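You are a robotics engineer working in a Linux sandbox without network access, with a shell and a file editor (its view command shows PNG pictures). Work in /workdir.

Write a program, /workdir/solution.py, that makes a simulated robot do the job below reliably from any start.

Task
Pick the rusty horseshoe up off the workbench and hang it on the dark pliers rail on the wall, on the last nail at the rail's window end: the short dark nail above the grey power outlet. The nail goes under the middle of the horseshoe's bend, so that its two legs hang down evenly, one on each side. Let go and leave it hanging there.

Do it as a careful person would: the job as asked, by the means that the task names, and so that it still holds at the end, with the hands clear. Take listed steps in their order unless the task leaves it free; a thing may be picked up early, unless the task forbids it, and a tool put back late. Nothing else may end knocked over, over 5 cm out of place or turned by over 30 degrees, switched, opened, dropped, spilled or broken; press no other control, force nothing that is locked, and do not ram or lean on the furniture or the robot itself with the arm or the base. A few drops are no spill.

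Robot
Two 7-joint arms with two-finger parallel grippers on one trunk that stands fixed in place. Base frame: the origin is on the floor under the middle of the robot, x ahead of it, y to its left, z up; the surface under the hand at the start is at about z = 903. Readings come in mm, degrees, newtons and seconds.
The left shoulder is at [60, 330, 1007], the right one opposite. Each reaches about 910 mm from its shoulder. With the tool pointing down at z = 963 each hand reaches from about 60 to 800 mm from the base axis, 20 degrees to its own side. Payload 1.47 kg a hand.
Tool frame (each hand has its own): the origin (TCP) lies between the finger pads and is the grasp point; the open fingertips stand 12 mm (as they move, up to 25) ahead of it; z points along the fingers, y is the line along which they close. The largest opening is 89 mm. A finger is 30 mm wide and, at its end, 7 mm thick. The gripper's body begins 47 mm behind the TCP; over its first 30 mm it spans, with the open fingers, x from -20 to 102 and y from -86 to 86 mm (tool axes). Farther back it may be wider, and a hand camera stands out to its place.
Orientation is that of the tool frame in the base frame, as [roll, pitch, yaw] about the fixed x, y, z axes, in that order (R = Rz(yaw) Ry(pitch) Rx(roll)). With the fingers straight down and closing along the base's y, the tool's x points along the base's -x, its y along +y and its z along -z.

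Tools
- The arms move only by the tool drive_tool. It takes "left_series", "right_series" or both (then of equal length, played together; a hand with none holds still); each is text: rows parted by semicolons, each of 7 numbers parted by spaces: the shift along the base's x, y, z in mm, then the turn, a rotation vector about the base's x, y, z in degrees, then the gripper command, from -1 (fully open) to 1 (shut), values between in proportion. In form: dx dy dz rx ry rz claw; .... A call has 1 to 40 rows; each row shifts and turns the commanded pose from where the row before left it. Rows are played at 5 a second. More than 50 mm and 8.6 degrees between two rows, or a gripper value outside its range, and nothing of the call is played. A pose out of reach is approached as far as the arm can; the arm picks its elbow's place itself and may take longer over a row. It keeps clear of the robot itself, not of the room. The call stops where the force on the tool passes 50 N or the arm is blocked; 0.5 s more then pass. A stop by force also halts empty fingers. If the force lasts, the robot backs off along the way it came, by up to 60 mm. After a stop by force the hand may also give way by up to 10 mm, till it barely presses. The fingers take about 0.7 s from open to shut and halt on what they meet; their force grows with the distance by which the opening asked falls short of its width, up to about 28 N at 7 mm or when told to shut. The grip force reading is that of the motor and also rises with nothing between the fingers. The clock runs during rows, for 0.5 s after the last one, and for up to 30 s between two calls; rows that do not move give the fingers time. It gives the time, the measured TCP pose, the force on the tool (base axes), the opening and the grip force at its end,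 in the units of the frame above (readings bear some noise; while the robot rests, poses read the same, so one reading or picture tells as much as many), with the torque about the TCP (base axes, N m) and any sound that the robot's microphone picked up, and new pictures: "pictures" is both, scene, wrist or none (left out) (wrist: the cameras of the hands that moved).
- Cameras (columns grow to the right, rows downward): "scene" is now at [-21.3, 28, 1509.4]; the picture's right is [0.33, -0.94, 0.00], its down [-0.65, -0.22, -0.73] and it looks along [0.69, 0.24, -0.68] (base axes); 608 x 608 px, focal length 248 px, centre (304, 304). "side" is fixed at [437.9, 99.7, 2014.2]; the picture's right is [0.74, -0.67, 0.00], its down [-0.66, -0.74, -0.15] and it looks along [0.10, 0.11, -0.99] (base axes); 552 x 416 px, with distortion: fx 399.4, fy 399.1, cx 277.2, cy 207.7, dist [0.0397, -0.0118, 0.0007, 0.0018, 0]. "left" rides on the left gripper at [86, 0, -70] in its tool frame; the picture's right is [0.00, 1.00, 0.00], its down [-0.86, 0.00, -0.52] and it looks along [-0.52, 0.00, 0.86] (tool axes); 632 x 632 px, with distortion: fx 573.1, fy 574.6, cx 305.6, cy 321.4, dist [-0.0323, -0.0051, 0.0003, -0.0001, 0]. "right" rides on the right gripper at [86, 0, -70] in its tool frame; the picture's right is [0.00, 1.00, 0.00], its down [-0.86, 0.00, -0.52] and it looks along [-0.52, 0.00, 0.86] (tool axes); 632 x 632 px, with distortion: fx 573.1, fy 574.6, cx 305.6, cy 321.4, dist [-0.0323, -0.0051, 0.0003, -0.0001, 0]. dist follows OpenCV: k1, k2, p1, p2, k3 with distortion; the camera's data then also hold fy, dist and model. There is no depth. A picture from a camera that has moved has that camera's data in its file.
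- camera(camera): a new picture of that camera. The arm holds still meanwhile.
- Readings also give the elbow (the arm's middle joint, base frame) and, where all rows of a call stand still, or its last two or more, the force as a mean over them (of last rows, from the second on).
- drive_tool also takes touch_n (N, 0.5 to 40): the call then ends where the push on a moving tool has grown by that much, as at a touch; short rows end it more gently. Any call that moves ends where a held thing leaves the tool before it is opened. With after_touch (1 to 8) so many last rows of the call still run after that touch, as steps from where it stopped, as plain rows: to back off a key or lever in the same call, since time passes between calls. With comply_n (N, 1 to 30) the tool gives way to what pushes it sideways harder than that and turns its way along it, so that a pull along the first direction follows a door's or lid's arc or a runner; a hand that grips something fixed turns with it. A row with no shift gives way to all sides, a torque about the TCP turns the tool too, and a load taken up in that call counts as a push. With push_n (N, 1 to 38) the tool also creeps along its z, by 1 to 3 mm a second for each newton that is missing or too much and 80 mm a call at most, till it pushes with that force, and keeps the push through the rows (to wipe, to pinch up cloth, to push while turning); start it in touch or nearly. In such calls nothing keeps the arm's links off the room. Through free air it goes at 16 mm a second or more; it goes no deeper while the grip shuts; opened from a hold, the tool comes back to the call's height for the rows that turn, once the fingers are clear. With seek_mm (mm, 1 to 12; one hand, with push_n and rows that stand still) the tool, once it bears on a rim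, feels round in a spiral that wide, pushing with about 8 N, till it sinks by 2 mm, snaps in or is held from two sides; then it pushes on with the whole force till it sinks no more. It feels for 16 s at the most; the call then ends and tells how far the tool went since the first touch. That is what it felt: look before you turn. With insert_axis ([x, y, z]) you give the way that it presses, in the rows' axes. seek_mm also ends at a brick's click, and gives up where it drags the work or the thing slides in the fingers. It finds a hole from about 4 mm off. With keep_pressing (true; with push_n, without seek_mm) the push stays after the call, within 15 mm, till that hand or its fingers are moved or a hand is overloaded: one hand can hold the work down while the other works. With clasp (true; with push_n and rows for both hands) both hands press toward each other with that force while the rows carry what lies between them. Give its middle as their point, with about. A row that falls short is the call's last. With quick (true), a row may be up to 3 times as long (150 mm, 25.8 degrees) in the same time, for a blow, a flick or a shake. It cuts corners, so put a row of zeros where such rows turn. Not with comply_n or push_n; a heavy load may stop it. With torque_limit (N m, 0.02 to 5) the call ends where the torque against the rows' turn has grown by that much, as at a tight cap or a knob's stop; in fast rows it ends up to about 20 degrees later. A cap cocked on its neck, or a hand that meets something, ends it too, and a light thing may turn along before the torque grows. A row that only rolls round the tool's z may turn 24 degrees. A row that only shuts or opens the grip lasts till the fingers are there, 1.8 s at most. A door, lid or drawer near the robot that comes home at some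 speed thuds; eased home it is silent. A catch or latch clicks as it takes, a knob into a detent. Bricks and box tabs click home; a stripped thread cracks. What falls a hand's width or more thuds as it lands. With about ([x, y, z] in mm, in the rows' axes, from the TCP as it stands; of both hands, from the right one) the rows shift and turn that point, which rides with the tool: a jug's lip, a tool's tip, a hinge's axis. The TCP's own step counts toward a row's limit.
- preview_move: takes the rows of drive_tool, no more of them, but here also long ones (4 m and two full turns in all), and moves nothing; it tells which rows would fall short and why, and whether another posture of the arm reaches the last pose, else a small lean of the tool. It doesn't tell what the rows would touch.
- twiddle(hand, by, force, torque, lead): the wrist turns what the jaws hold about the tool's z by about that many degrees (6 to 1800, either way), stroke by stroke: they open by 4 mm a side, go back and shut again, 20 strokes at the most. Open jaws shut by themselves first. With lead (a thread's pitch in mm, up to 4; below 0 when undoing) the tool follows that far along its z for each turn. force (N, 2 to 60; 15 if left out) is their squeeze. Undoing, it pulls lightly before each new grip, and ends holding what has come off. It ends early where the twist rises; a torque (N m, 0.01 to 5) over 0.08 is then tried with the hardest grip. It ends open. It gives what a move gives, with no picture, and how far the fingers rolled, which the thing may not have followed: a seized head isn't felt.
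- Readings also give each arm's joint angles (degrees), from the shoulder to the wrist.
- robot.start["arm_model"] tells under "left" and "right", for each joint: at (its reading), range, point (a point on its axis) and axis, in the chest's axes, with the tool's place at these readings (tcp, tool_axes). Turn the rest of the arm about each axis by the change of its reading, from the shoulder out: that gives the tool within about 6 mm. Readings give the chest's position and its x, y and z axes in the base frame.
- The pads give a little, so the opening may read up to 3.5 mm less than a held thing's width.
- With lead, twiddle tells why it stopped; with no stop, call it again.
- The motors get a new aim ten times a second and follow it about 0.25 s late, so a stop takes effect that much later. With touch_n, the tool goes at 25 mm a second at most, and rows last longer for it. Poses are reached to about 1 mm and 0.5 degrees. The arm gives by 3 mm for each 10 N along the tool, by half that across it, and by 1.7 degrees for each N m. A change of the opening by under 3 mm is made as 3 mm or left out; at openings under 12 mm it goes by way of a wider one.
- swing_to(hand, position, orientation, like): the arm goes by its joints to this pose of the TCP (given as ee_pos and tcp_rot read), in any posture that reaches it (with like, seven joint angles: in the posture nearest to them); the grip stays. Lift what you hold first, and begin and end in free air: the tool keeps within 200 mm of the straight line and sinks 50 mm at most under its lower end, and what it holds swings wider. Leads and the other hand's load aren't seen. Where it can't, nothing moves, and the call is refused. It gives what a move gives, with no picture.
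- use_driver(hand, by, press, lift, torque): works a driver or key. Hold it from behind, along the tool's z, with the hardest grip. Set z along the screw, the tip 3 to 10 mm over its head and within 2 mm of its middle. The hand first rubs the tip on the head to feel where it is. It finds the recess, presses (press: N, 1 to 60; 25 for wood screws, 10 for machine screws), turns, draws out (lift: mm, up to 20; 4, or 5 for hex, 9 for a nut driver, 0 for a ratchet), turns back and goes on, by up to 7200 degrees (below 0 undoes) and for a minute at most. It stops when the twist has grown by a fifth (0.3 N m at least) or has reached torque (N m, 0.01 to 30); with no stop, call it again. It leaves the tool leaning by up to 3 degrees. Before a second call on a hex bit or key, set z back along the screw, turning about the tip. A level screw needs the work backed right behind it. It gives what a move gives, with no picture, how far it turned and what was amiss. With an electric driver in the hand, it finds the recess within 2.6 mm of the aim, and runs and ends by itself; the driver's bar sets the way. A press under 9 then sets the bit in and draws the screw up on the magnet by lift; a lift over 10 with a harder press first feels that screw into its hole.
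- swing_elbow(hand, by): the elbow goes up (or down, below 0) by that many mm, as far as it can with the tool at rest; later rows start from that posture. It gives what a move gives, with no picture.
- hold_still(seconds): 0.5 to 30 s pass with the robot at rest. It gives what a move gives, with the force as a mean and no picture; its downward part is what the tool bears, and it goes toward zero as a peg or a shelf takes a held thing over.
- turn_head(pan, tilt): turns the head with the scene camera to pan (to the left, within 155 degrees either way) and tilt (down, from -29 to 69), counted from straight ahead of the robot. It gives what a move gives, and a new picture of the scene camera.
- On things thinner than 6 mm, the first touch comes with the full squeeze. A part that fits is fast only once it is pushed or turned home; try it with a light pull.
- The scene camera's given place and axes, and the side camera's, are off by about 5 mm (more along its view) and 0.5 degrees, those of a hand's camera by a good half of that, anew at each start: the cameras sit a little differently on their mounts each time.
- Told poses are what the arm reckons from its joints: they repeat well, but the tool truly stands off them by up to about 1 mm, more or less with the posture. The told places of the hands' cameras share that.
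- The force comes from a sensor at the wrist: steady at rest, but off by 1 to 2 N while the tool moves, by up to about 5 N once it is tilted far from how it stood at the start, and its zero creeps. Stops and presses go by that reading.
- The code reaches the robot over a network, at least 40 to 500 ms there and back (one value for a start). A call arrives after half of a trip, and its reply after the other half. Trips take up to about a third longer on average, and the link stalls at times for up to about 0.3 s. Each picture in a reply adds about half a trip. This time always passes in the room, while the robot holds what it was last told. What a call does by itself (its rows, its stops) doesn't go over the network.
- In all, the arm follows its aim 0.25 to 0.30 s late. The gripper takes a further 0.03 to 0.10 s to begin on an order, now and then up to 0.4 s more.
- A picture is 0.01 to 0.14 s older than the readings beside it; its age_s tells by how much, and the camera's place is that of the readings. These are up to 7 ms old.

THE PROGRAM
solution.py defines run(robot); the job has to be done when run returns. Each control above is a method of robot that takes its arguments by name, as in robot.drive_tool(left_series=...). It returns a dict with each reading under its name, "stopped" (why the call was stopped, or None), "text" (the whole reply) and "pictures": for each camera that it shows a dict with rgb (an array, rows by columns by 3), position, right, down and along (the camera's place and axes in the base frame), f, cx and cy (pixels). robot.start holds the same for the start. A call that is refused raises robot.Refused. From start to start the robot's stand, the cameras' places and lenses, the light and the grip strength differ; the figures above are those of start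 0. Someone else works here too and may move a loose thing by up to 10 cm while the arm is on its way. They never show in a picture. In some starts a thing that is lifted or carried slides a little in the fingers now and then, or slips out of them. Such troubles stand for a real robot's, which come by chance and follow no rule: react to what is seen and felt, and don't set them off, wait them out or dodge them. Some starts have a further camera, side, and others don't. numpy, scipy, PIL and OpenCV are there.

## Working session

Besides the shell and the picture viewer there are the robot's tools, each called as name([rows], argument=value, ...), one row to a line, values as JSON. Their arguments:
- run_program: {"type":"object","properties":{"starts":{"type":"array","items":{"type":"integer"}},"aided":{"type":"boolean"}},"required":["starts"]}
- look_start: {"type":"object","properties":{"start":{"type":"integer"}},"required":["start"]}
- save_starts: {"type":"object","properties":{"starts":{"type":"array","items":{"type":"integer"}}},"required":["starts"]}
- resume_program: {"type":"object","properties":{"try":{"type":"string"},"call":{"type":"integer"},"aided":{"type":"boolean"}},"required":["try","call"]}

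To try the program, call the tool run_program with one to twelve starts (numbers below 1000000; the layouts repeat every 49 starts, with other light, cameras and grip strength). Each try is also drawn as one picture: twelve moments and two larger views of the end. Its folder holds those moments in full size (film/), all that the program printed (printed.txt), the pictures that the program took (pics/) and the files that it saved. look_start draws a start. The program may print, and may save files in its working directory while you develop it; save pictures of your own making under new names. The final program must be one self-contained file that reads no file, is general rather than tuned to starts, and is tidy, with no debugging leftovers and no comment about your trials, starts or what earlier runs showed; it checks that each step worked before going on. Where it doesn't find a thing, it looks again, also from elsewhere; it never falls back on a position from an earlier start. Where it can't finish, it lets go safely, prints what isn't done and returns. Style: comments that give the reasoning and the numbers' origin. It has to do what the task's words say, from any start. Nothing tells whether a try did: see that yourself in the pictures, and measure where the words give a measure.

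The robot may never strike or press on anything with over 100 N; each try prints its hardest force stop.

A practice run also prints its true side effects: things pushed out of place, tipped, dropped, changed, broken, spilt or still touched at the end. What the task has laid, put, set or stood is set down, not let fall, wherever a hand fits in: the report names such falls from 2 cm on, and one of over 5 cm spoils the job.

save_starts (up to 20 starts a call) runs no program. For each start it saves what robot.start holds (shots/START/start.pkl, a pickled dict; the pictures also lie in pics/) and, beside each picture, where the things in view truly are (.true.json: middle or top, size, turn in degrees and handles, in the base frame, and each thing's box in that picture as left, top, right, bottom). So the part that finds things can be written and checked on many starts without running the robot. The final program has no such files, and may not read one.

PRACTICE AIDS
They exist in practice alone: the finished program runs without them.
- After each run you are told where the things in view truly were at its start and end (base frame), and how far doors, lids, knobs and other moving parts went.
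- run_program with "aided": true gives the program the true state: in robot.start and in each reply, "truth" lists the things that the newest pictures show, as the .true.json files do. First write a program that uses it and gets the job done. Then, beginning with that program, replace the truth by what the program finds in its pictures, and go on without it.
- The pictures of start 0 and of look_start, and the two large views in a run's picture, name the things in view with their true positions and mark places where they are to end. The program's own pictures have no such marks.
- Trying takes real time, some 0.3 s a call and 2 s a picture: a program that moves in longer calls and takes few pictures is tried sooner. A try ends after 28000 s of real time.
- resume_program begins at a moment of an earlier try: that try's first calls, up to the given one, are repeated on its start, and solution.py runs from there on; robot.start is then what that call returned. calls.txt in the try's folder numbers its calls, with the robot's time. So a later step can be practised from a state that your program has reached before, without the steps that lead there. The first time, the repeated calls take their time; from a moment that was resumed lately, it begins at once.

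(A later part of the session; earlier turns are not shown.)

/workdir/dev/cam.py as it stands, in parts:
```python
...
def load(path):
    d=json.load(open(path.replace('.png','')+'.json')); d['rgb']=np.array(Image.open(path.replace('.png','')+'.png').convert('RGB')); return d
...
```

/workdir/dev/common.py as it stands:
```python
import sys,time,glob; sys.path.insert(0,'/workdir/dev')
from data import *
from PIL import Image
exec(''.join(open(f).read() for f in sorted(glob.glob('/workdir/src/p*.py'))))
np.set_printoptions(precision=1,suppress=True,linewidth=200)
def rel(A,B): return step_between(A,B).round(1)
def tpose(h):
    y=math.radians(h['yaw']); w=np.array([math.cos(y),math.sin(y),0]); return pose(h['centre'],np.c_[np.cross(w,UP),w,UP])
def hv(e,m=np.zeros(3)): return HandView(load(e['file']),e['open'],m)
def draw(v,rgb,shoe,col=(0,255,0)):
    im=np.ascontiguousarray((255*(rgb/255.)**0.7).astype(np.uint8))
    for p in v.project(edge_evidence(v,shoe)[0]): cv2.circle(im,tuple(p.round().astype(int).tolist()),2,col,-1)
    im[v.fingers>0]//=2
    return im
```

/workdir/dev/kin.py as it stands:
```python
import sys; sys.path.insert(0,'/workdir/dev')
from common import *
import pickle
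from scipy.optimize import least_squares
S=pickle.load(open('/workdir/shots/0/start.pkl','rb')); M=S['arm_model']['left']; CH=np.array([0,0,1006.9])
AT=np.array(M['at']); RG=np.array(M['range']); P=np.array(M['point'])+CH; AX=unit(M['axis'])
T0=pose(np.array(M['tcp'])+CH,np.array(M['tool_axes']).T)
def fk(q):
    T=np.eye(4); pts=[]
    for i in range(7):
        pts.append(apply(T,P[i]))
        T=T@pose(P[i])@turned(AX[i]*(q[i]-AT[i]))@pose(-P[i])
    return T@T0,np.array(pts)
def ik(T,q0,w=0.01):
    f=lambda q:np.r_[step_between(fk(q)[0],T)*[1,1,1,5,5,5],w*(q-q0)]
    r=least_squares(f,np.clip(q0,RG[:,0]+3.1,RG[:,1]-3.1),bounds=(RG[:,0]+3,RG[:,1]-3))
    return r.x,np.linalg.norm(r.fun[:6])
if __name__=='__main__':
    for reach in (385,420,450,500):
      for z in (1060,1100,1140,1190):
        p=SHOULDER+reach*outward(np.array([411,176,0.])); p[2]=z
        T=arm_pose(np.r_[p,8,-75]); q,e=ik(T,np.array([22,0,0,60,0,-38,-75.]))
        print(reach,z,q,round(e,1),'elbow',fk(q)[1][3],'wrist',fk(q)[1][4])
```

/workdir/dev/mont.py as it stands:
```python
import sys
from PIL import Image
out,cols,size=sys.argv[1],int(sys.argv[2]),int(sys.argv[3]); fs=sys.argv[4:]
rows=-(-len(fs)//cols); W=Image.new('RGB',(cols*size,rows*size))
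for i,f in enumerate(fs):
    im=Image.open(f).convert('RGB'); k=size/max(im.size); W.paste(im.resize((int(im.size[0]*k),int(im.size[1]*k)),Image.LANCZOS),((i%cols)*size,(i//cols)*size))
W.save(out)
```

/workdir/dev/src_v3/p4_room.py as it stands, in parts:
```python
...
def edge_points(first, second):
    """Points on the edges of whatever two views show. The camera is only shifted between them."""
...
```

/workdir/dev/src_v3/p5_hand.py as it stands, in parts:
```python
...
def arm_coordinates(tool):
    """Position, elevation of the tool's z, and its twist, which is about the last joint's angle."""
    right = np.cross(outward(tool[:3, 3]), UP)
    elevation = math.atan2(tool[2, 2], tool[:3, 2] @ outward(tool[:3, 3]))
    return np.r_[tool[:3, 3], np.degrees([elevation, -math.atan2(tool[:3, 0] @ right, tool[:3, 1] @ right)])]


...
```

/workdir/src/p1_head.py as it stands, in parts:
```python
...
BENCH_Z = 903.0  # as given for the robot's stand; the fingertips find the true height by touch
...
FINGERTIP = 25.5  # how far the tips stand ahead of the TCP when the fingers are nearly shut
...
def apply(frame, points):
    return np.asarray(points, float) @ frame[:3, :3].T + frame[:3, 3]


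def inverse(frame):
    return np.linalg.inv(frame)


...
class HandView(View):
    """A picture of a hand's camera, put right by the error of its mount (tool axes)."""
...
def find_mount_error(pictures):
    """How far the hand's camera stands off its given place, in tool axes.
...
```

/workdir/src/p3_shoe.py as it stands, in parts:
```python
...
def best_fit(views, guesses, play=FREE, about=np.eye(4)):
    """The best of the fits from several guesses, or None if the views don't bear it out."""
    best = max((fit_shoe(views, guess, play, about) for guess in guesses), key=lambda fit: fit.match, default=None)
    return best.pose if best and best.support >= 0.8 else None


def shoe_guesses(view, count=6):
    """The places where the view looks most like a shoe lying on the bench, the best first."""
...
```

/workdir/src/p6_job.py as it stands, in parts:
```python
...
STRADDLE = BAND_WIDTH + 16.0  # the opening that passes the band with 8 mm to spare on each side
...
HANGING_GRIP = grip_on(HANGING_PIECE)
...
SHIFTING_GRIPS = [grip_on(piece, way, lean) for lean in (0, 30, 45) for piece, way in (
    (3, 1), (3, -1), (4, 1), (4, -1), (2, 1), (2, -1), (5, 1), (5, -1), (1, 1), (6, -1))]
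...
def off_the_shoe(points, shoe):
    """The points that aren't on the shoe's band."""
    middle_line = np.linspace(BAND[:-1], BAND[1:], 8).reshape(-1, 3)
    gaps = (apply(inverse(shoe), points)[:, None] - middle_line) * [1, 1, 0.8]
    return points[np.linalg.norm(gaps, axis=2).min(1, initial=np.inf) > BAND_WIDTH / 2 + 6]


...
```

run_program(starts=[18,20], aided=true)

```text
start 18: the program crashed; ended at 965 s after 575 calls; force stops 0; side effects: flashlight tipped; flashlight was pushed out of place; horseshoe was dropped, not set down; picture: runs/033_start18/film.png
truly, at the start (base frame, mm): horseshoe middle [365.0, 198.0, 907.0], turned -90.0 degrees; pincers nail top [884.0, 250.0, 1215.0], turned -90.0 degrees; jar lid middle [558.0, -91.0, 999.0], turned -90.0 degrees; rivet box middle [344.0, 33.0, 922.0], turned -94.0 degrees; flashlight button middle [534.0, 105.0, 953.0], slid to -0.0 (shut 0.0, open 3.0); jar middle [558.0, -91.0, 953.0], turned -90.0 degrees; jar lid middle [638.0, -16.0, 974.0], turned -90.0 degrees; flashlight middle [526.0, 72.0, 927.0], turned -104.0 degrees; jar middle [638.0, -16.0, 940.0], turned -90.0 degrees; rubber glove middle [382.0, 400.0, 915.0]
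truly, at the end (base frame, mm): horseshoe middle [294.0, 71.0, 962.0], turned -99.0 degrees; pincers nail top [884.0, 250.0, 1215.0], turned -90.0 degrees; rubber glove middle [602.0, 429.0, 916.0]; soccer ball middle [825.0, 461.0, 1001.0], turned -70.0 degrees; wooden dowel middle [688.0, 446.0, 909.0], turned -94.0 degrees; slip-joint pliers middle [890.0, 492.0, 1173.0], turned 77.0 degrees; purple pliers jaw middle [890.0, 427.0, 1170.0], turned to 0.0 degrees (shut 0.0, open 28.0); third grey pliers jaw middle [890.0, 512.0, 1170.0], turned to 0.0 degrees (shut 0.0, open 28.0); combination pliers middle [890.0, 407.0, 1175.0], turned 77.0 degrees; flat-nose pliers middle [890.0, 598.0, 1183.0], turned -75.0 degrees; second red pliers jaw middle [890.0, 616.0, 1182.0], turned to 0.2 degrees (shut 0.0, open 28.0); screwdriver middle [915.0, 550.0, 1230.0], turned 90.0 degrees; rubber glove middle [382.0, 399.0, 915.0]; steel canister middle [800.0, 697.0, 1005.0], turned -90.0 degrees; awl middle [915.0, 660.0, 1230.0], turned 90.0 degrees; combination pliers middle [890.0, 728.0, 1175.0], turned 46.0 degrees
truly, parts that move: flashlight button slides from 0 (shut) to 3 (open) mm: -0 at the start, -0 to -0 on the way, -0 at the end; purple pliers jaw turns from 0 (shut) to 28 (open) degrees: 0 at the start, 0 to 0 on the way, 0 at the end; third grey pliers jaw turns from 0 (shut) to 28 (open) degrees: 0 at the start, 0 to 0 on the way, 0 at the end; second red pliers jaw turns from 0 (shut) to 28 (open) degrees: 0.2 at the start, 0.2 to 0.2 on the way, 0.2 at the end
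(1, 58) out -7 left 7 tilt 1
(2, 59) out 12 left 52 tilt 8
(1, 66) out 107 left -44 tilt 1
setback a pose was out of reach
(2, 66) out 161 left 20 tilt 29
(1, 74) out 104 left -24 tilt 1
(2, 74) out 105 left -31 tilt 1
(1, 58) out -30 left -1 tilt 1
(2, 59) out 28 left 17 tilt 0
(1, 66) out 137 left 14 tilt 1
(2, 66) out 27 left 29 tilt 0
(1, 81) out 21 left -24 tilt 14
Traceback (most recent call last):
  File "solution.py", line 1084, in run
    shoe, points = job.search_bench()
                   ~~~~~~~~~~~~~~~~^^
  File "solution.py", line 818, in search_bench
    raise GiveUp("the horseshoe wasn't found within reach")
<run_path>.GiveUp: the horseshoe wasn't found within reach

start 20: the program crashed; ended at 482 s after 290 calls; force stops 0; side effects: horseshoe was dropped, not set down; picture: runs/033_start20/film.png
truly, at the start (base frame, mm): horseshoe middle [365.0, 148.0, 907.0], turned -90.0 degrees; pincers nail top [884.0, 200.0, 1215.0], turned -90.0 degrees; jar lid middle [558.0, -141.0, 999.0], turned -90.0 degrees; rivet box middle [344.0, -17.0, 922.0], turned -94.0 degrees; flashlight button middle [534.0, 55.0, 953.0], slid to -0.0 (shut 0.0, open 3.0); jar middle [558.0, -141.0, 953.0], turned -90.0 degrees; rubber glove middle [382.0, 350.0, 915.0]; flashlight middle [526.0, 22.0, 927.0], turned -104.0 degrees; jar lid middle [638.0, -66.0, 974.0], turned -90.0 degrees; jar middle [638.0, -66.0, 940.0], turned -90.0 degrees
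truly, at the end (base frame, mm): horseshoe middle [338.0, 37.0, 928.0], turned 123.0 degrees; pincers nail top [884.0, 200.0, 1215.0], turned -90.0 degrees; rivet box middle [344.0, -18.0, 922.0], turned -94.0 degrees; flashlight button middle [534.0, 55.0, 953.0], slid to -0.0 (shut 0.0, open 3.0); flashlight middle [526.0, 22.0, 927.0], turned -104.0 degrees; jar lid middle [558.0, -141.0, 999.0], turned -90.0 degrees; jar middle [558.0, -141.0, 953.0], turned -90.0 degrees; rubber glove middle [382.0, 350.0, 915.0]; jar lid middle [638.0, -66.0, 974.0], turned -90.0 degrees; jar middle [638.0, -66.0, 940.0], turned -90.0 degrees; started nail middle [556.0, -400.0, 969.0], slid to 0.0 (shut 0.0, open 22.0)
truly, parts that move: flashlight button slides from 0 (shut) to 3 (open) mm: -0 at the start, -0 to -0 on the way, -0 at the end; started nail slides from 0 (shut) to 22 (open) mm: 0 at the start, 0 to 0 on the way, 0 at the end; purple pliers jaw turns from 0 (shut) to 28 (open) degrees: 0 at the start, 0 to 0 on the way, 0 at the end; third grey pliers jaw turns from 0 (shut) to 28 (open) degrees: 0 at the start, 0 to 0 on the way, 0 at the end; second red pliers jaw turns from 0 (shut) to 28 (open) degrees: 0.2 at the start, 0.2 to 0.2 on the way, 0.2 at the end; direction slider slides from 0 (shut) to 8 (open) mm: 0 at the start, 0 to 0 on the way, 0 at the end
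(1, 58) out 16 left 52 tilt 7
(2, 59) out 7 left -41 tilt 17
(1, 66) out 62 left -18 tilt 20
(2, 66) out 157 left -107 tilt 20
(1, 74) out 84 left -15 tilt 1
(2, 74) out 31 left -111 tilt 19
Traceback (most recent call last):
  File "solution.py", line 1091, in run
    grip = job.choose_grip(shoe, points)
  File "solution.py", line 830, in choose_grip
    raise GiveUp("the horseshoe lies where the fingers can't get at it")
<run_path>.GiveUp: the horseshoe lies where the fingers can't get at it
```

```bash
cd /workdir && F=$(ls runs/033_start20/pics/*_left.png | tail -3); G=$(ls runs/033_start18/pics/*_left.png | tail -14 | head -3); python3 dev/mont.py dev/m.png 3 420 $F $G; cat > /tmp/c.py <<'EOF'
__name__='x'
exec(open('/workdir/dev/kin.py').read())
F=sorted(glob.glob('/workdir/runs/033_start20/pics/*_left.png'))[1:]
m=find_mount_error([load(f) for f in F[:5]])
views=[HandView(load(f),88.8,m) for f in F[-3:]]
shoe=best_fit(views,shoe_guesses(views[1])); print(shoe)
points = np.r_[edge_points(views[1], views[0]), edge_points(views[1], views[2])]
points = off_the_shoe(points[points[:, 2] > BENCH_Z + 12], shoe)
for k,g in enumerate([HANGING_GRIP]+SHIFTING_GRIPS):
    tool=shoe@g
    x, y, z = apply(inverse(tool), points).T
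    ends = (abs(x) < 17) & (abs(y) < STRADDLE / 2 + 9) & (z < FINGERTIP)
    knuckles = (abs(x) < 22) & (abs(y) < STRADDLE / 2 + 35) & (z < FINGERTIP - 17)
    body = (x > -45) & (x < 112) & (abs(y) < 94) & (z < -39)
    print(k,arm_coordinates(tool),ends.sum(),knuckles.sum(),body.sum())
EOF
python3 /tmp/c.py | head -16
```

```text
[[  0.9  -0.5  -0.  340.6]
 [  0.5   0.8   0.3  36.5]
 [ -0.1  -0.3   0.9 928.5]
 [  0.    0.    0.    1. ]]
0 [299.3   6.1 959.7 -73.6 178.9] 34 25 0
1 [299.5  71.7 937.7 -74.7 103.3] 26 280 0
2 [299.5  71.7 937.7 -74.7 -76.7] 26 280 0
3 [331.5  90.5 932.6 -75.9  51.4] 132 450 0
4 [ 331.5   90.5  932.6  -75.9 -128.6] 132 450 0
5 [287.9  38.8 948.3 -73.9 144.7] 0 142 0
6 [287.9  38.8 948.3 -73.9 -35.3] 0 142 0
7 [367.5  85.5 935.8 -76.5  11.7] 240 595 0
8 [ 367.5   85.5  935.8  -76.5 -168.3] 240 595 0
9 [299.3   6.1 959.7 -73.6 178.9] 34 25 0
10 [392.9  61.  945.  -76.4 159.6] 169 316 0
11 [297.5  69.9 940.4 -81.8 104.2] 17 88 0
```

View /workdir/dev/m.png

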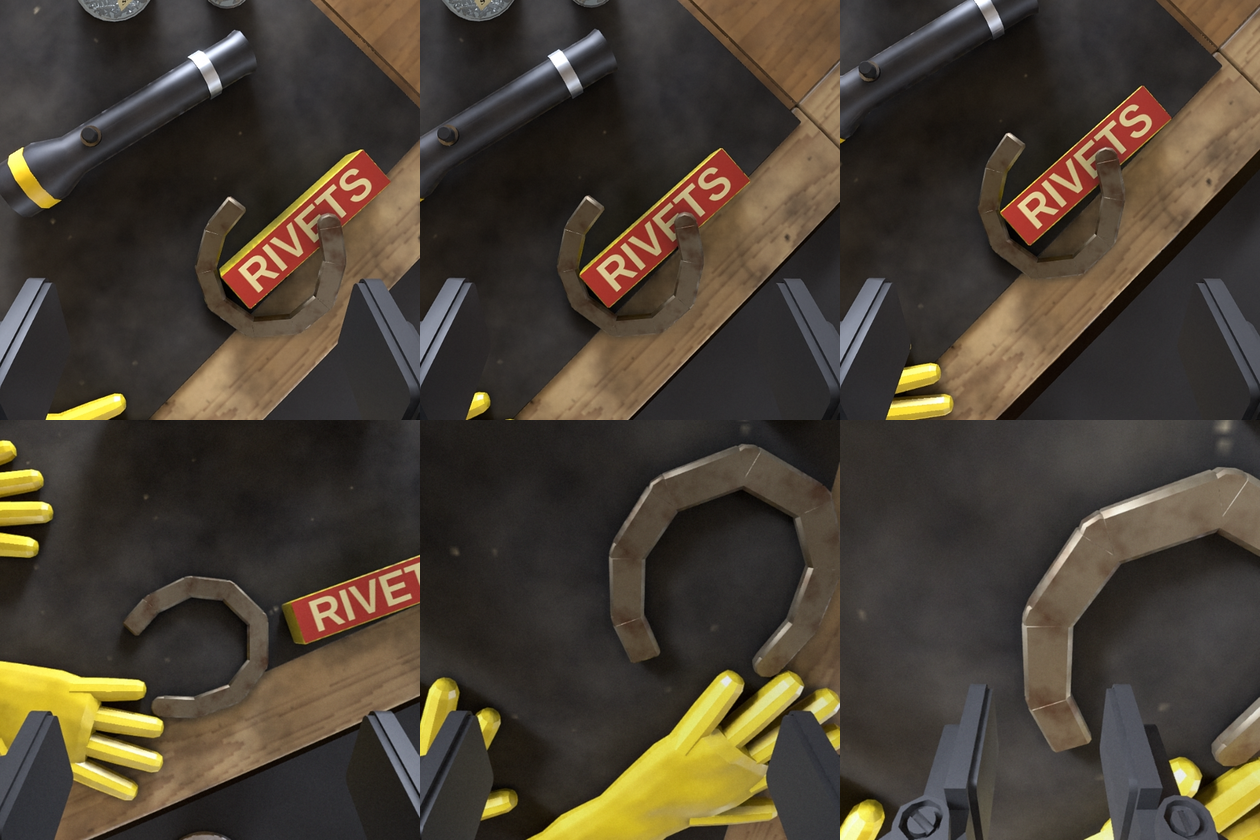

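```bash
cd /workdir && wc -l src/*.py && cat src/p1_head.py src/p2_nail.py
```

```text
  230 src/p1_head.py
   95 src/p2_nail.py
  128 src/p3_shoe.py
   27 src/p4_room.py
  150 src/p5_hand.py
  429 src/p6_job.py
 1059 total
"""Hang the rusty horseshoe on the last nail at the window end of the pliers rail.

The left hand does the job, guided by its own camera:
  1. It finds the rail by its row of bolts, the end with the outlet under it, and the nail there.
  2. It finds the shoe by its outline, pinches the left leg and tips the shoe upright.
  3. In front of the nail it measures how the shoe now sits in the fingers, passes the bend over
     the nail's head, lowers it till the nail bears it, lets go and checks how it hangs.
A shoe that is moved, slips out, slides too far or hangs askew is looked for and taken again.

Units are mm, degrees and newtons. A pose is a 4 x 4 matrix in the base frame, unless its name
says otherwise.
"""
import contextlib
import itertools
import math
from collections import namedtuple

import cv2
import numpy as np
from scipy import ndimage, spatial
from scipy.spatial.transform import Rotation

UP = np.array([0.0, 0.0, 1.0])
BENCH_Z = 903.0  # as given for the robot's stand; the fingertips find the true height by touch
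SHOULDER = np.array([60.0, 330.0, 1007.0])  # of the left arm, as given

# The gripper, in its tool frame, from the robot's description.
FULL_OPENING = 88.8
CAMERA_AT = np.array([86.0, 0.0, -70.0])
CAMERA_AXES = np.array([[0.0, 1.0, 0.0], [-0.856, 0.0, -0.517], [-0.517, 0.0, 0.856]])
# The two edges of an open pad that its camera sees best, as their ends on the pad's face.
PAD_EDGES = np.array([[[-11.0, 0, 11.0], [10.0, 0, 11.0]], [[-15.0, 0, 7.0], [-15.0, 0, -10.0]]])
FINGERTIP = 25.5  # how far the tips stand ahead of the TCP when the fingers are nearly shut

# The shoe, measured in close-up pictures. Its own frame has x across, y toward the bend and z
# out of the face that the hand comes from. The band is eight straight pieces with chamfered edges.
HALF_BAND = np.array([[0.0, 55.0], [37.5, 39.0], [55.6, 7.8], [53.9, -32.0], [41.2, -59.5]])
BAND = np.c_[np.r_[HALF_BAND[:0:-1] * [-1, 1], HALF_BAND], np.zeros(9)]  # middle line, leg to leg
BAND_WIDTH, THICKNESS, CHAMFER = 20.0, 8.0, 1.9
SHOE_RADIUS = 70.0
SEAT = np.array([0.0, 42.0, 0.0])  # axis of a 4 mm shank that lies in the bend's inner corner

# The nail, measured likewise.
HEAD_RADIUS = 4.0


class Setback(Exception):
    """A step didn't work, but the job can go on after a new look."""


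class OutOfReach(Setback):
    """The arm fell short of a pose without meeting anything."""


class GiveUp(Exception):
    """The job can't be finished."""


# ---------------------------------------------------------------------------------------------
# Geometry

def unit(vectors):
    vectors = np.asarray(vectors, float)
    return vectors / np.linalg.norm(vectors, axis=-1, keepdims=True)


def pose(position=(0, 0, 0), axes=np.eye(3)):
    """A pose from its origin and a matrix with its axes as columns."""
    matrix = np.eye(4)
    matrix[:3, :3] = Rotation.from_matrix(axes).as_matrix()
    matrix[:3, 3] = position
    return matrix


def turned(rotation_vector):
    return pose(axes=Rotation.from_rotvec(rotation_vector, degrees=True).as_matrix())


def apply(frame, points):
    return np.asarray(points, float) @ frame[:3, :3].T + frame[:3, 3]


def inverse(frame):
    return np.linalg.inv(frame)


def step_between(start, end):
    """The shift and the rotation vector, in base axes, that lead from one pose to another."""
    turn = Rotation.from_matrix(end[:3, :3] @ start[:3, :3].T).as_rotvec(degrees=True)
    return np.r_[end[:3, 3] - start[:3, 3], turn]


def stepped(start, step):
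    return pose(start[:3, 3] + step[:3], turned(step[3:])[:3, :3] @ start[:3, :3])


def apart(first, second):
    """How far two poses are apart: (mm, degrees)."""
    step = step_between(first, second)
    return np.linalg.norm(step[:3]), np.linalg.norm(step[3:])


def aimed_camera(eye, target, picture_down):
    """The tool pose that puts the hand's camera at `eye`, looking at `target`."""
    along = unit(np.subtract(target, eye))
    right = unit(np.cross(picture_down, along))
    axes = np.c_[right, np.cross(along, right), along] @ CAMERA_AXES
    return pose(eye, axes) @ pose(-CAMERA_AT)


def plane_grid(frame, xs, ys, z=0.0):
    """Points of a plane in `frame`, as a picture with a column for each x and a row for each y."""
    x, y = np.meshgrid(xs, ys)
    return apply(frame, np.dstack([x, y, np.full(x.shape, z)]))


# ---------------------------------------------------------------------------------------------
# Pictures

class View:
    """A picture with its camera. Colours are logarithms, so contrasts don't depend on the light."""

    def __init__(self, picture):
        self.eye = np.array(picture["position"], float)
        self.axes = np.array([picture["right"], picture["down"], picture["along"]], float)
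        self.focal = np.array([picture["f"], picture.get("fy", picture["f"])], float)
        self.centre = np.array([picture["cx"], picture["cy"]], float)
        self.distortion = np.array(picture.get("dist", [0] * 5), float)
        rgb = cv2.GaussianBlur(np.asarray(picture["rgb"], np.float32), (0, 0), 0.8)
        self.colour = np.log(rgb + 12.0)  # the offset keeps the grain of dark parts down

    def project(self, points):
        local = (points - self.eye) @ self.axes.T
        # Points behind the camera or far off its axis must not fold back into the picture.
        x, y = np.moveaxis(local[..., :2] / np.maximum(local[..., 2:], 1e-3), -1, 0).clip(-1.6, 1.6)
        k1, k2, p1, p2, k3 = self.distortion
        r2 = x * x + y * y
        radial = 1 + r2 * (k1 + r2 * (k2 + r2 * k3))
        bent = np.stack([x * radial + 2 * p1 * x * y + p2 * (r2 + 2 * x * x),
                         y * radial + 2 * p2 * x * y + p1 * (r2 + 2 * y * y)], -1)
        return bent * self.focal + self.centre

    def rays(self, pixels):
        ideal = ((np.asarray(pixels, float) - self.centre) / self.focal).reshape(-1, 1, 2)
        ideal = cv2.undistortPoints(ideal, np.eye(3), self.distortion).reshape(-1, 2)
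        return unit(np.c_[ideal, np.ones(len(ideal))] @ self.axes)

    def sample(self, points):
        """Colours seen at a two-dimensional array of points; NaN where the picture doesn't tell."""
        pixels = self.project(points).astype(np.float32)
        return cv2.remap(self.colour, pixels, None, cv2.INTER_LINEAR, borderValue=(np.nan,) * 3)


class HandView(View):
    """A picture of a hand's camera, put right by the error of its mount (tool axes)."""

    def __init__(self, picture, opening, mount_error):
        super().__init__(picture)
        self.tool = pose(self.eye, self.axes.T @ CAMERA_AXES) @ pose(-CAMERA_AT)
        self.eye += self.tool[:3, :3] @ mount_error
        tip = fingertip(opening)
        self.fingers = np.zeros(self.colour.shape[:2], np.uint8)
        # Each finger is a thin end on a thick knuckle; 1 mm is added all round.
        for side, (thick, end) in itertools.product((-1, 1), ((9, tip + 1), (30, tip - 22))):
            across = side * (opening / 2 + np.array([-1, thick]))
            corners = apply(self.tool, list(itertools.product((-16, 16), across, (-35, end))))
            cv2.fillConvexPoly(self.fingers, cv2.convexHull(self.project(corners).astype(np.int32)), 1)

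    def sample(self, points):
        """As for any view, but what lies behind the hand's own fingers is unknown."""
        colour = super().sample(points)
        covered = cv2.remap(self.fingers, self.project(points).astype(np.float32), None, cv2.INTER_NEAREST)
        colour[(covered > 0) & (apply(inverse(self.tool), points)[..., 0] < 16)] = np.nan
        return colour


def fingertip(opening):
    """How far the tips stand ahead of the TCP: the fingers swing on links, so they draw back as they open."""
    return FINGERTIP - (FINGERTIP - 12.0) * (opening / FULL_OPENING) ** 3


def find_mount_error(pictures):
    """How far the hand's camera stands off its given place, in tool axes.

    Each wide open pad shows two inner edges, along its end and along its far side. They stay put
    while the background changes from picture to picture, and their places on the tool are known.
    """
    error = np.zeros(3)
    offsets = np.arange(-14, 14, 0.1)
    for reach in (9.0, 1.2):  # first over all that a mount may be off, then finely
        views = [HandView(picture, FULL_OPENING, error) for picture in pictures]
        trials = np.mgrid[(slice(-reach, reach, 61j),) * 3].reshape(3, -1).T
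        score = 0
        for side, (start, end) in itertools.product((-1, 1), PAD_EDGES):
            edge = np.linspace(start, end, 12) + [0, side * FULL_OPENING / 2, 0]
            across = unit(np.cross(edge[-1] - edge[0], edge[0] - CAMERA_AT - error))
            lines = edge[:, None] + offsets[:, None] * across
            colour = np.array([View.sample(view, apply(view.tool, lines)) for view in views])
            change = np.linalg.norm(ndimage.gaussian_filter1d(colour, 3, axis=2, order=1), axis=3)
            strength = np.nan_to_num(change / (change + 0.03)).mean((0, 1))
            score += np.interp(-trials @ across, offsets, strength)
        error = error + trials[score.argmax()]
    return error


def brightness(colour):
    return colour.mean(-1)


def warmth(colour):
    """Red against blue: high for wood, rust and the rail, near zero for anything grey."""
    return colour[..., 0] - colour[..., 2]


def peaks(score, threshold, spacing):
    """Indices of the local maxima over a threshold, the highest first."""
    found = np.argwhere((score == ndimage.maximum_filter(score, spacing)) & (score > threshold))
    return found[np.argsort(-score[tuple(found.T)])]


def ring(count):
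    angles = np.arange(count) * 2 * np.pi / count
    return np.c_[np.cos(angles), np.sin(angles)]


def shifted(image, columns, rows):
    """The picture whose each pixel shows what lies that far on from it."""
    shift = np.float32([[1, 0, -columns], [0, 1, -rows]])
    return cv2.warpAffine(image, shift, image.shape[1::-1], borderMode=cv2.BORDER_REPLICATE)


# ---------------------------------------------------------------------------------------------
# Seeing the rail and the nail. A wall frame has x to the right, y up and z out of the wall.

def bright_spots(view):
    """Pixels of small bright spots with dark all round, as the bolts on the rail are."""
    grey = brightness(view.colour)
    # From 300 to 500 mm away an 8 mm bolt spans 9 to 15 px; a ring of 9 px radius is on the rail.
    circle = cv2.circle(np.zeros((19, 19), np.uint8), (9, 9), 9, 1)
    around = cv2.dilate(np.nan_to_num(grey, nan=9.0), circle)
    contrast = np.nan_to_num(cv2.GaussianBlur(grey, (0, 0), 1.5) - around).clip(0)
    contrast[around > np.nanmedian(grey)] = 0
    return np.reshape([np.add(ndimage.center_of_mass(contrast[row - 6:row + 7, column - 6:column + 7]),
                              [row - 6, column - 6])[::-1]
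                       for row, column in peaks(contrast[9:-9, 9:-9], 0.15, 19) + 9], (-1, 2))


def find_bolts(views):
    """Bright spots that all the views see at one place in the room."""
    spots = [bright_spots(view) for view in views]
    if not all(len(found) for found in spots):
        return np.empty((0, 3))
    rays = [view.rays(found) for view, found in zip(views, spots)]
    bolts = []
    for first, second in itertools.product(rays[0], rays[1]):
        (depth, _), miss = np.linalg.lstsq(np.c_[first, -second], views[1].eye - views[0].eye)[:2]
        point = views[0].eye + depth * first
        if 150 < depth < 900 and miss.sum() < 2.0 ** 2 and all(
                np.linalg.norm(found - view.project(point), axis=1).min() < 3
                for view, found in zip(views[2:], spots[2:])):
            bolts.append(point)
    return np.reshape(bolts, (-1, 3))


def rail_ends(bolts):
    """Wall frames at the two end bolts of the longest level row."""
    row = []
    for first, second in itertools.combinations(bolts, 2):
        way = (second - first) * [1, 1, 0]
        if np.linalg.norm(way) > 60:
            on_line = bolts[np.linalg.norm(np.cross(bolts - first, unit(way)), axis=1) < 5]
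            row = max(row, on_line, key=len)
    if len(row) < 4:
        return []
    middle = row.mean(0)
    right = unit(np.linalg.svd(row - middle)[2][0] * [1, 1, 0])
    right *= -np.sign(np.cross(right, UP) @ middle)  # the wall's z has to face the robot
    along = (row - middle) @ right
    return [pose(middle + right * end, np.c_[right, UP, np.cross(right, UP)]) for end in (along.max(), along.min())]


def outlet_under(views, wall):
    """The x in `wall` of a dark grey box on the wood under its origin, or None."""
    xs, ys = np.arange(-130, 131, 2.0), np.arange(-240, -59, 2.0)
    for view in views:
        colour = view.sample(plane_grid(wall, xs, ys, -20.0))  # its front: a little behind the rail's
        known = ~np.isnan(colour[..., 0])
        if known.mean() < 0.5:
            continue
        grey = ((warmth(colour) < 0.6 * np.percentile(warmth(colour)[known], 70))
                & (brightness(colour) < np.percentile(brightness(colour)[known], 70) - 0.3))
        # A 50 x 70 mm window fits the outlet, but neither a cable nor a handle of the pliers.
        filled = cv2.blur(grey.astype(np.float32), (25, 35), borderType=cv2.BORDER_CONSTANT)
        if filled.max() > 0.8:
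            return xs[np.nonzero(filled > filled.max() - 0.05)[1]].mean()
    return None


def head_contrast(views, wall, xs, ys, z):
    """For each view, how much each place of a plane looks like a dark grey disc of a nail's size."""
    spacing = xs[1] - xs[0]
    scores = []
    for view in views:
        colour = view.sample(plane_grid(wall, xs, ys, z))
        tone = warmth(colour) + 0.5 * brightness(colour)  # the head is greyer and darker than wood
        tone = cv2.GaussianBlur(tone, (0, 0), 0.4 / spacing)
        rim = [shifted(tone, *(way * (HEAD_RADIUS + 0.7))) - shifted(tone, *(way * (HEAD_RADIUS - 0.7)))
               for way in ring(16) / spacing]
        scores.append(np.nan_to_num(np.tanh(np.array(rim) / 0.6)).mean(0))
    return np.array(scores)


def find_nail_head(views, wall):
    """The head of the nail that stands out of the rail near the origin of `wall`, in that frame, or None."""
    def best_place(xs, ys, zs):
        score = np.array([head_contrast(views, wall, xs, ys, z) for z in zs])
        score = (score.mean(1) + score.min(1)) / 2  # only at its true depth do all views agree
        k, j, i = np.unravel_index(score.argmax(), score.shape)
        return np.array([xs[i], ys[j], zs[k]]), score.max()

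    # Over the outlet's width and the rail's height; `wall` may be 12 mm off in depth.
    (x, y, z), _ = best_place(np.arange(-45, 45, 0.5), np.arange(-14, 14, 0.5), np.arange(6, 40, 1.0))
    fine = np.arange(-7, 7, 0.2)
    head, score = best_place(x + fine, y + fine, z + np.arange(-1.5, 1.6, 0.25))
    return head if score > 0.2 else None
```

```bash
cd /workdir && cat src/p3_shoe.py
```

```text
# ---------------------------------------------------------------------------------------------
# Seeing the shoe

PIECE_MIDDLES = (BAND[1:] + BAND[:-1]) / 2
PIECE_WAYS = unit(np.diff(BAND, axis=0))
# Short stretches of the band's two sides, five to a piece: middle, direction, way out of the band.
EDGE_AT, EDGE_ALONG, EDGE_OUT = map(np.array, zip(*[
    (middle + offset * way, way, side * np.cross(way, UP))
    for middle, way in zip(PIECE_MIDDLES, PIECE_WAYS) for offset in (-10, -5, 0, 5, 10) for side in (1, -1)]))
# Corners of one side's cross-section as (out, up), from the front face round to the back face.
SECTION = np.array([[BAND_WIDTH / 2 - CHAMFER, THICKNESS / 2], [BAND_WIDTH / 2, THICKNESS / 2 - CHAMFER],
                    [BAND_WIDTH / 2, CHAMFER - THICKNESS / 2], [BAND_WIDTH / 2 - CHAMFER, -THICKNESS / 2]])
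ACROSS = np.arange(-9, 9.01, 0.25)  # offsets at which the picture is searched for each edge

# How a shoe can move, in mm along and degrees about x, y and z.
FREE = np.array([8, 8, 8, 5, 5, 8.0])
ON_BENCH = np.array([3, 3, 0.3, 0.5, 0.5, 4])  # pushed about, but not lifted
# In tool axes: the pads fix its place across them, and the bend rests on the inner finger's edge.
# Its depth along the fingers is not fitted but searched for, in steps.
IN_FINGERS = np.array([2, 0.4, 1, 1, 1.5, 1.5])

# support: the share of the visible outline that is there; match: how sharply, to rank rival fits
Fit = namedtuple("Fit", "pose support match")


def edge_evidence(view, shoe):
    """Look across each visible stretch of the shoe's outline.

    Returns the stretches' places, the directions looked along, and for each offset in ACROSS how
    well the picture's edges match the outline and the chamfers' lines inside it.
    """
    at, along, out = apply(shoe, EDGE_AT), EDGE_ALONG @ shoe[:3, :3].T, EDGE_OUT @ shoe[:3, :3].T
    across = unit(np.cross(along, at - view.eye))
    across *= np.sign((across * out).sum(1, keepdims=True))
    corners = SECTION[:, :1] * out[:, None] + SECTION[:, 1:] * shoe[:3, 2]
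    reach = (corners * across[:, None]).sum(2)
    outermost = reach.argmax(1)
    stretches = np.arange(len(at))
    at = at + corners[stretches, outermost]

    pixel = np.linalg.norm(at - view.eye, axis=1).min() / view.focal[0]  # in mm at the shoe
    lines = at[:, None] + ACROSS[:, None] * across[:, None]
    # Averaging over some 20 pixels along the edge, but over 8 mm at most, takes out the grain.
    colour = np.mean([view.sample(lines + offset * along[:, None])
                      for offset in np.linspace(-1, 1, 5) * min(10 * pixel, 4)], axis=0)
    seen = ~np.isnan(colour[:, np.abs(ACROSS) <= 2.5]).any((1, 2))
    # An edge is the change of colour over about three pixels.
    span = max(1, round(1.5 * pixel / 0.25))
    change = np.zeros(colour.shape[:2])
    change[:, span:-span] = np.linalg.norm(colour[:, 2 * span:] - colour[:, :-2 * span], axis=2)
    edges = np.nan_to_num(change / (change + 0.4))  # a glint counts little more than a plain edge
    evidence = edges.copy()
    for corner in range(3):
        inward = np.round((reach[stretches, outermost] - reach[:, corner]) / 0.25).astype(int)
        inner = np.take_along_axis(edges, (np.arange(len(ACROSS)) - inward[:, None]).clip(0, len(ACROSS) - 1), 1)
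        evidence += edges * inner * (corner < outermost)[:, None]
    return at[seen], across[seen], evidence[seen], edges[seen]


def fit_shoe(views, guess, play=FREE, about=np.eye(4)):
    """Pull a guessed pose of the shoe onto its edges in the views.

    `play` says how far it may have shifted along and turned about the axes of `about`, a pose in
    its own frame. That matters only where the views leave the pose open.
    """
    pivot = guess @ about
    to_radians = np.r_[1, 1, 1, np.radians([1, 1, 1])]
    to_pivot_axes = np.kron(np.eye(2), pivot[:3, :3].T)
    stiffness = to_pivot_axes.T @ np.diag((play * to_radians) ** -2.0) @ to_pivot_axes
    shoe, moved = guess, np.zeros(6)
    for window in (5.0, 4.0, 3.0, 2.0, 1.5, 1.0, 0.6, 0.6):
        at, across, evidence, edges = map(np.concatenate, zip(*[edge_evidence(view, shoe) for view in views]))
        if len(at) < 8:
            return Fit(guess, 0.0, 0.0)
        pull = evidence ** 3 * np.exp(-0.5 * (ACROSS / max(window, 1.0)) ** 2) + 1e-9
        near_best = pull * (np.abs(ACROSS - ACROSS[pull.argmax(1)][:, None]) <= 0.75)
        offsets = near_best @ ACROSS / near_best.sum(1)
        trust = edges.max(1) * near_best.sum(1) / pull.sum(1)
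        lever = np.c_[across, np.cross(at - pivot[:3, 3] - moved[:3], across)]
        step = np.zeros(6)
        for _ in range(4):  # least squares that give less and less weight to stray edges
            weight = trust / (1 + ((offsets - lever @ step) / (0.5 * window)) ** 2) / (0.3 * window) ** 2
            step = np.linalg.solve(lever.T * weight @ lever + stiffness,
                                   lever.T * weight @ offsets - stiffness @ moved)
        moved += step
        shoe = stepped(pivot, moved / to_radians) @ inverse(pivot) @ guess
    on_outline = edges[:, np.abs(ACROSS) <= 0.75].max(1)
    support = np.mean(on_outline > np.maximum(0.2, 1.3 * np.median(edges, axis=1)))
    return Fit(shoe, support, support * evidence[:, ACROSS == 0].sum())


def best_fit(views, guesses, play=FREE, about=np.eye(4)):
    """The best of the fits from several guesses, or None if the views don't bear it out."""
    best = max((fit_shoe(views, guess, play, about) for guess in guesses), key=lambda fit: fit.match, default=None)
    return best.pose if best and best.support >= 0.8 else None


def shoe_guesses(view, count=6):
    """The places where the view looks most like a shoe lying on the bench, the best first."""
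    spacing, directions = 2.0, 36
    foot = view.eye + view.axes[2] * (BENCH_Z - view.eye[2]) / min(view.axes[2, 2], -0.5)
    top = pose([foot[0], foot[1], BENCH_Z + THICKNESS])
    offsets = np.arange(-340, 340, spacing / 2)
    colour = cv2.resize(view.sample(plane_grid(top, offsets, offsets)), None, fx=0.5, fy=0.5,
                        interpolation=cv2.INTER_AREA)
    slope_x, slope_y = (np.nan_to_num(cv2.Sobel(colour, -1, *order) / 4) for order in ((1, 0), (0, 1)))
    brown = np.nan_to_num((warmth(colour) > 0.1) & (warmth(colour) < 0.9)).astype(np.float32)

    bars = []  # for each direction, how much each place looks like the middle of a piece of the band
    for c, s in ring(2 * directions)[:directions]:
        across = np.linalg.norm(c * slope_y - s * slope_x, axis=2)
        edge = (across - 1.5 * np.linalg.norm(c * slope_x + s * slope_y, axis=2)).clip(0)
        edge = cv2.dilate(edge / (edge + 0.2), np.ones((3, 3), np.uint8))
        half = np.array([-s, c]) * BAND_WIDTH / 2 / spacing
        bar = np.sqrt(shifted(edge, *half) * shifted(edge, *-half)) * (0.5 + 0.5 * brown)
        bars.append(np.mean([shifted(bar, c * k / spacing, s * k / spacing) for k in (-12, -6, 0, 6, 12)], axis=0))

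    turns = [turned(UP * 180 * k / directions) for k in range(2 * directions)]
    score = np.zeros((len(turns),) + brown.shape, np.float32)
    for layer, turn in zip(score, turns):
        for middle, way in zip(apply(turn, PIECE_MIDDLES), apply(turn, PIECE_WAYS)):
            direction = round(math.atan2(way[1], way[0]) / math.pi * directions) % directions
            layer += shifted(bars[direction], *middle[:2] / spacing) / len(PIECE_WAYS)
    places = offsets[::2] + spacing / 4
    return [top @ pose([places[i], places[j], -THICKNESS / 2]) @ turns[k]
            for k, j, i in peaks(score, 0.15, (5, 9, 9))[:count]]
```

```bash
cd /workdir && cat src/p4_room.py src/p5_hand.py
```

```text
# ---------------------------------------------------------------------------------------------
# Seeing what else is on the bench

def edge_points(first, second):
    """Points on the edges of whatever two views show. The camera is only shifted between them."""
    right = unit(second.eye - first.eye)
    down = unit(np.cross(first.axes[2], right))
    # Both are resampled at half their resolution, so that their rows run along the shift.
    focal, disparities = first.focal[0] / 2, 96
    rays = plane_grid(pose(axes=np.c_[right, down, np.cross(right, down)]),
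                      np.arange(-200 - disparities, 200) / focal, np.arange(-200, 200) / focal, 1.0)
    colours = [view.sample(view.eye + rays) for view in (first, second)]
    matcher = cv2.StereoSGBM_create(0, disparities, 5, P1=400, P2=2400, disp12MaxDiff=1, uniquenessRatio=15,
                                    speckleWindowSize=150, speckleRange=1, mode=cv2.STEREO_SGBM_MODE_HH)
    disparity = matcher.compute(*[(60 * np.nan_to_num(colour - 2)).astype(np.uint8) for colour in colours]) / 16

    edges = []  # plain surfaces match anywhere, and so do the borders of the pictures
    for colour in colours:
        slope = np.linalg.norm(ndimage.gaussian_filter(colour, (1, 1, 0), order=(0, 1, 0)), axis=2)
        edges.append(np.nan_to_num(slope) > 5 * np.nanmedian(slope))
    rows, columns = np.nonzero(edges[0] & (disparity > 1))
    disparity = disparity[rows, columns]
    depth = focal * np.linalg.norm(second.eye - first.eye) / disparity
    in_both = edges[1][rows, columns - disparity.round().astype(int)]
    return (first.eye + rays[rows, columns] * depth[:, None])[in_both]


# ---------------------------------------------------------------------------------------------
# Moving

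FAST, SLOW, GENTLE = 200.0, 50.0, 15.0  # mm/s: in free air, near things, and into a touch
CARRYING_Z = BENCH_Z + 135  # here a level shoe in the fingers passes over the jars
FREE_AIR_Z = BENCH_Z + 260  # here the whole hand is over the ball, the tallest thing about
TOUCH = 4.0  # N: twice what the force reading is off while the tool moves


def moved(frame, shift):
    return pose(shift) @ frame


def drawn_back(tool, distance):
    return tool @ pose([0, 0, -distance])


def outward(position):
    """The level direction from the left shoulder to a place."""
    return unit((position - SHOULDER) * [1, 1, 0])


def within_reach(position, least, most, height):
    """A place at this height, shifted along the way from the shoulder till its distance is in a range."""
    reach = np.clip(math.dist(position[:2], SHOULDER[:2]), least, most)
    return np.r_[(SHOULDER + reach * outward(position))[:2], height]


def arm_coordinates(tool):
    """Position, elevation of the tool's z, and its twist, which is about the last joint's angle."""
    right = np.cross(outward(tool[:3, 3]), UP)
    elevation = math.atan2(tool[2, 2], tool[:3, 2] @ outward(tool[:3, 3]))
    return np.r_[tool[:3, 3], np.degrees([elevation, -math.atan2(tool[:3, 0] @ right, tool[:3, 1] @ right)])]


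def arm_pose(coordinates):
    """The pose with these arm coordinates whose z lies in the upright plane through the shoulder."""
    position, (elevation, twist) = coordinates[:3], coordinates[3:]
    level = pose(position, np.c_[UP, np.cross(outward(position), UP), outward(position)])
    return level @ turned([0, elevation, 0]) @ turned([0, 0, -twist])


def route(start, end, bow=(0, 0, 0)):
    """Poses that lead to `end` the way round that the last joint allows, bowed aside if asked.

    On the way the tool points within the arm's plane, so the wrist straightens without flipping over.
    """
    first, last = arm_coordinates(start), arm_coordinates(end)
    return [arm_pose(first + share * (last - first) + math.sin(math.pi * share) * np.r_[bow, 0, 0])
            for share in np.arange(1, 5) / 5] + [end]


def eased(corners, speed):
    """Poses for the rows of a path, which starts and ends softly so as not to jolt what is held."""
    steps = [step_between(*leg) for leg in zip(corners, corners[1:])]
    # Rows come five a second. A degree counts as 5 mm, so FAST keeps within a row's 50 mm and 8.6 degrees.
    rows = np.cumsum([0] + [max(np.linalg.norm(step[:3]), 5 * np.linalg.norm(step[3:]), 0.01) * 5 / speed
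                            for step in steps])
    count = math.ceil(rows[-1]) + 2
    pace = np.minimum(np.arange(1, count + 1), np.arange(count, 0, -1)).clip(max=3)
    progress = np.interp(pace.cumsum() / pace.sum() * rows[-1], rows, np.arange(len(corners)))
    legs = progress.astype(int).clip(max=len(steps) - 1)
    return corners[:1] + [stepped(corners[leg], steps[leg] * (done - leg)) for leg, done in zip(legs, progress)]


class Hand:
    """One arm with its gripper and camera."""

    def __init__(self, robot, side):
        self.robot, self.side = robot, side
        self.mount_error = np.zeros(3)
        self.claw = -1.0
        self._read(robot.start)
        self.aim = self.pose  # rows count from the pose last asked for, not from the measured one

    def _read(self, reply):
        axes = Rotation.from_euler("xyz", reply[f"{self.side}_tcp_rot"], degrees=True).as_matrix()
        self.pose = pose(reply[f"{self.side}_ee_pos"], axes)
        self.opening = reply[f"{self.side}_opening"]
        self.joints = reply[f"{self.side}_joint angles"]

    def _series(self, poses):
        rows = (np.r_[step_between(*leg), self.claw] for leg in zip(poses, poses[1:]))
        return {f"{self.side}_series": "; ".join(" ".join(f"{value:.3f}" for value in row) for row in rows)}

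    def _is_at(self, target):
        shift, turn = apart(self.pose, target)
        return shift < 5 and turn < 3

    def _arrived(self, reply, target):
        self._read(reply)
        arrived = not reply["stopped"] and self._is_at(target)
        self.aim = target if arrived else self.pose  # the robot too goes on from where it stopped
        return arrived

    def move(self, *targets, speed=FAST, guarded=False):
        """Go through the poses. A guarded move ends at a touch, and tells whether it got through."""
        path = eased([self.aim, *targets], speed)
        for first in range(0, len(path) - 1, 40):
            part = path[first:first + 41]
            reply = self.robot.drive_tool(**self._series(part), **({"touch_n": TOUCH} if guarded else {}))
            if not self._arrived(reply, part[-1]):
                if not reply["stopped"]:
                    raise OutOfReach("a pose was out of reach")
                if not guarded:
                    raise Setback(reply["stopped"])
                return False
        return True

    def travel(self, target):
        """Take the empty hand to a pose through free air, ending with the elbow up and the wrist not flipped.

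        The arm's errors change with its posture, so all looking and hanging is done in this one.
        """
        with contextlib.suppress(OutOfReach):  # from an awkward posture only a swing gets there
            self.move(*route(self.aim, target))
        angles = Rotation.from_matrix(target[:3, :3]).as_euler("xyz", degrees=True)
        elevation, twist = arm_coordinates(target)[3:]
        for _ in range(2):
            if self._is_at(target) and abs(self.joints[2]) < 35 and abs(self.joints[4]) < 90:
                return
            reply = self.robot.swing_to(hand=self.side, position=target[:3, 3].tolist(), orientation=angles.tolist(),
                                        like=[0, 0, 0, 120, 0, -30 - elevation, twist])
            if not self._arrived(reply, target):
                raise Setback(reply["stopped"] or "a pose was out of reach")

    def reaches(self, *targets):
        return "fall short" not in self.robot.preview_move(**self._series([self.aim, *targets]))["text"]

    def open_to(self, opening):
        self.claw = 1 - 2 * min(opening, FULL_OPENING) / FULL_OPENING
        self._arrived(self.robot.drive_tool(**self._series([self.aim] * 4)), self.aim)

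    def picture(self):
        return self.robot.camera(camera=self.side)["pictures"][self.side]

    def view(self, picture=None):
        return HandView(picture or self.picture(), self.opening, self.mount_error)

    def pictures_from(self, targets):
        pictures = []
        for target in targets:
            self.move(target)
            pictures.append(self.picture())
        return pictures

    def views_from(self, targets):
        return [self.view(picture) for picture in self.pictures_from(targets)]
```

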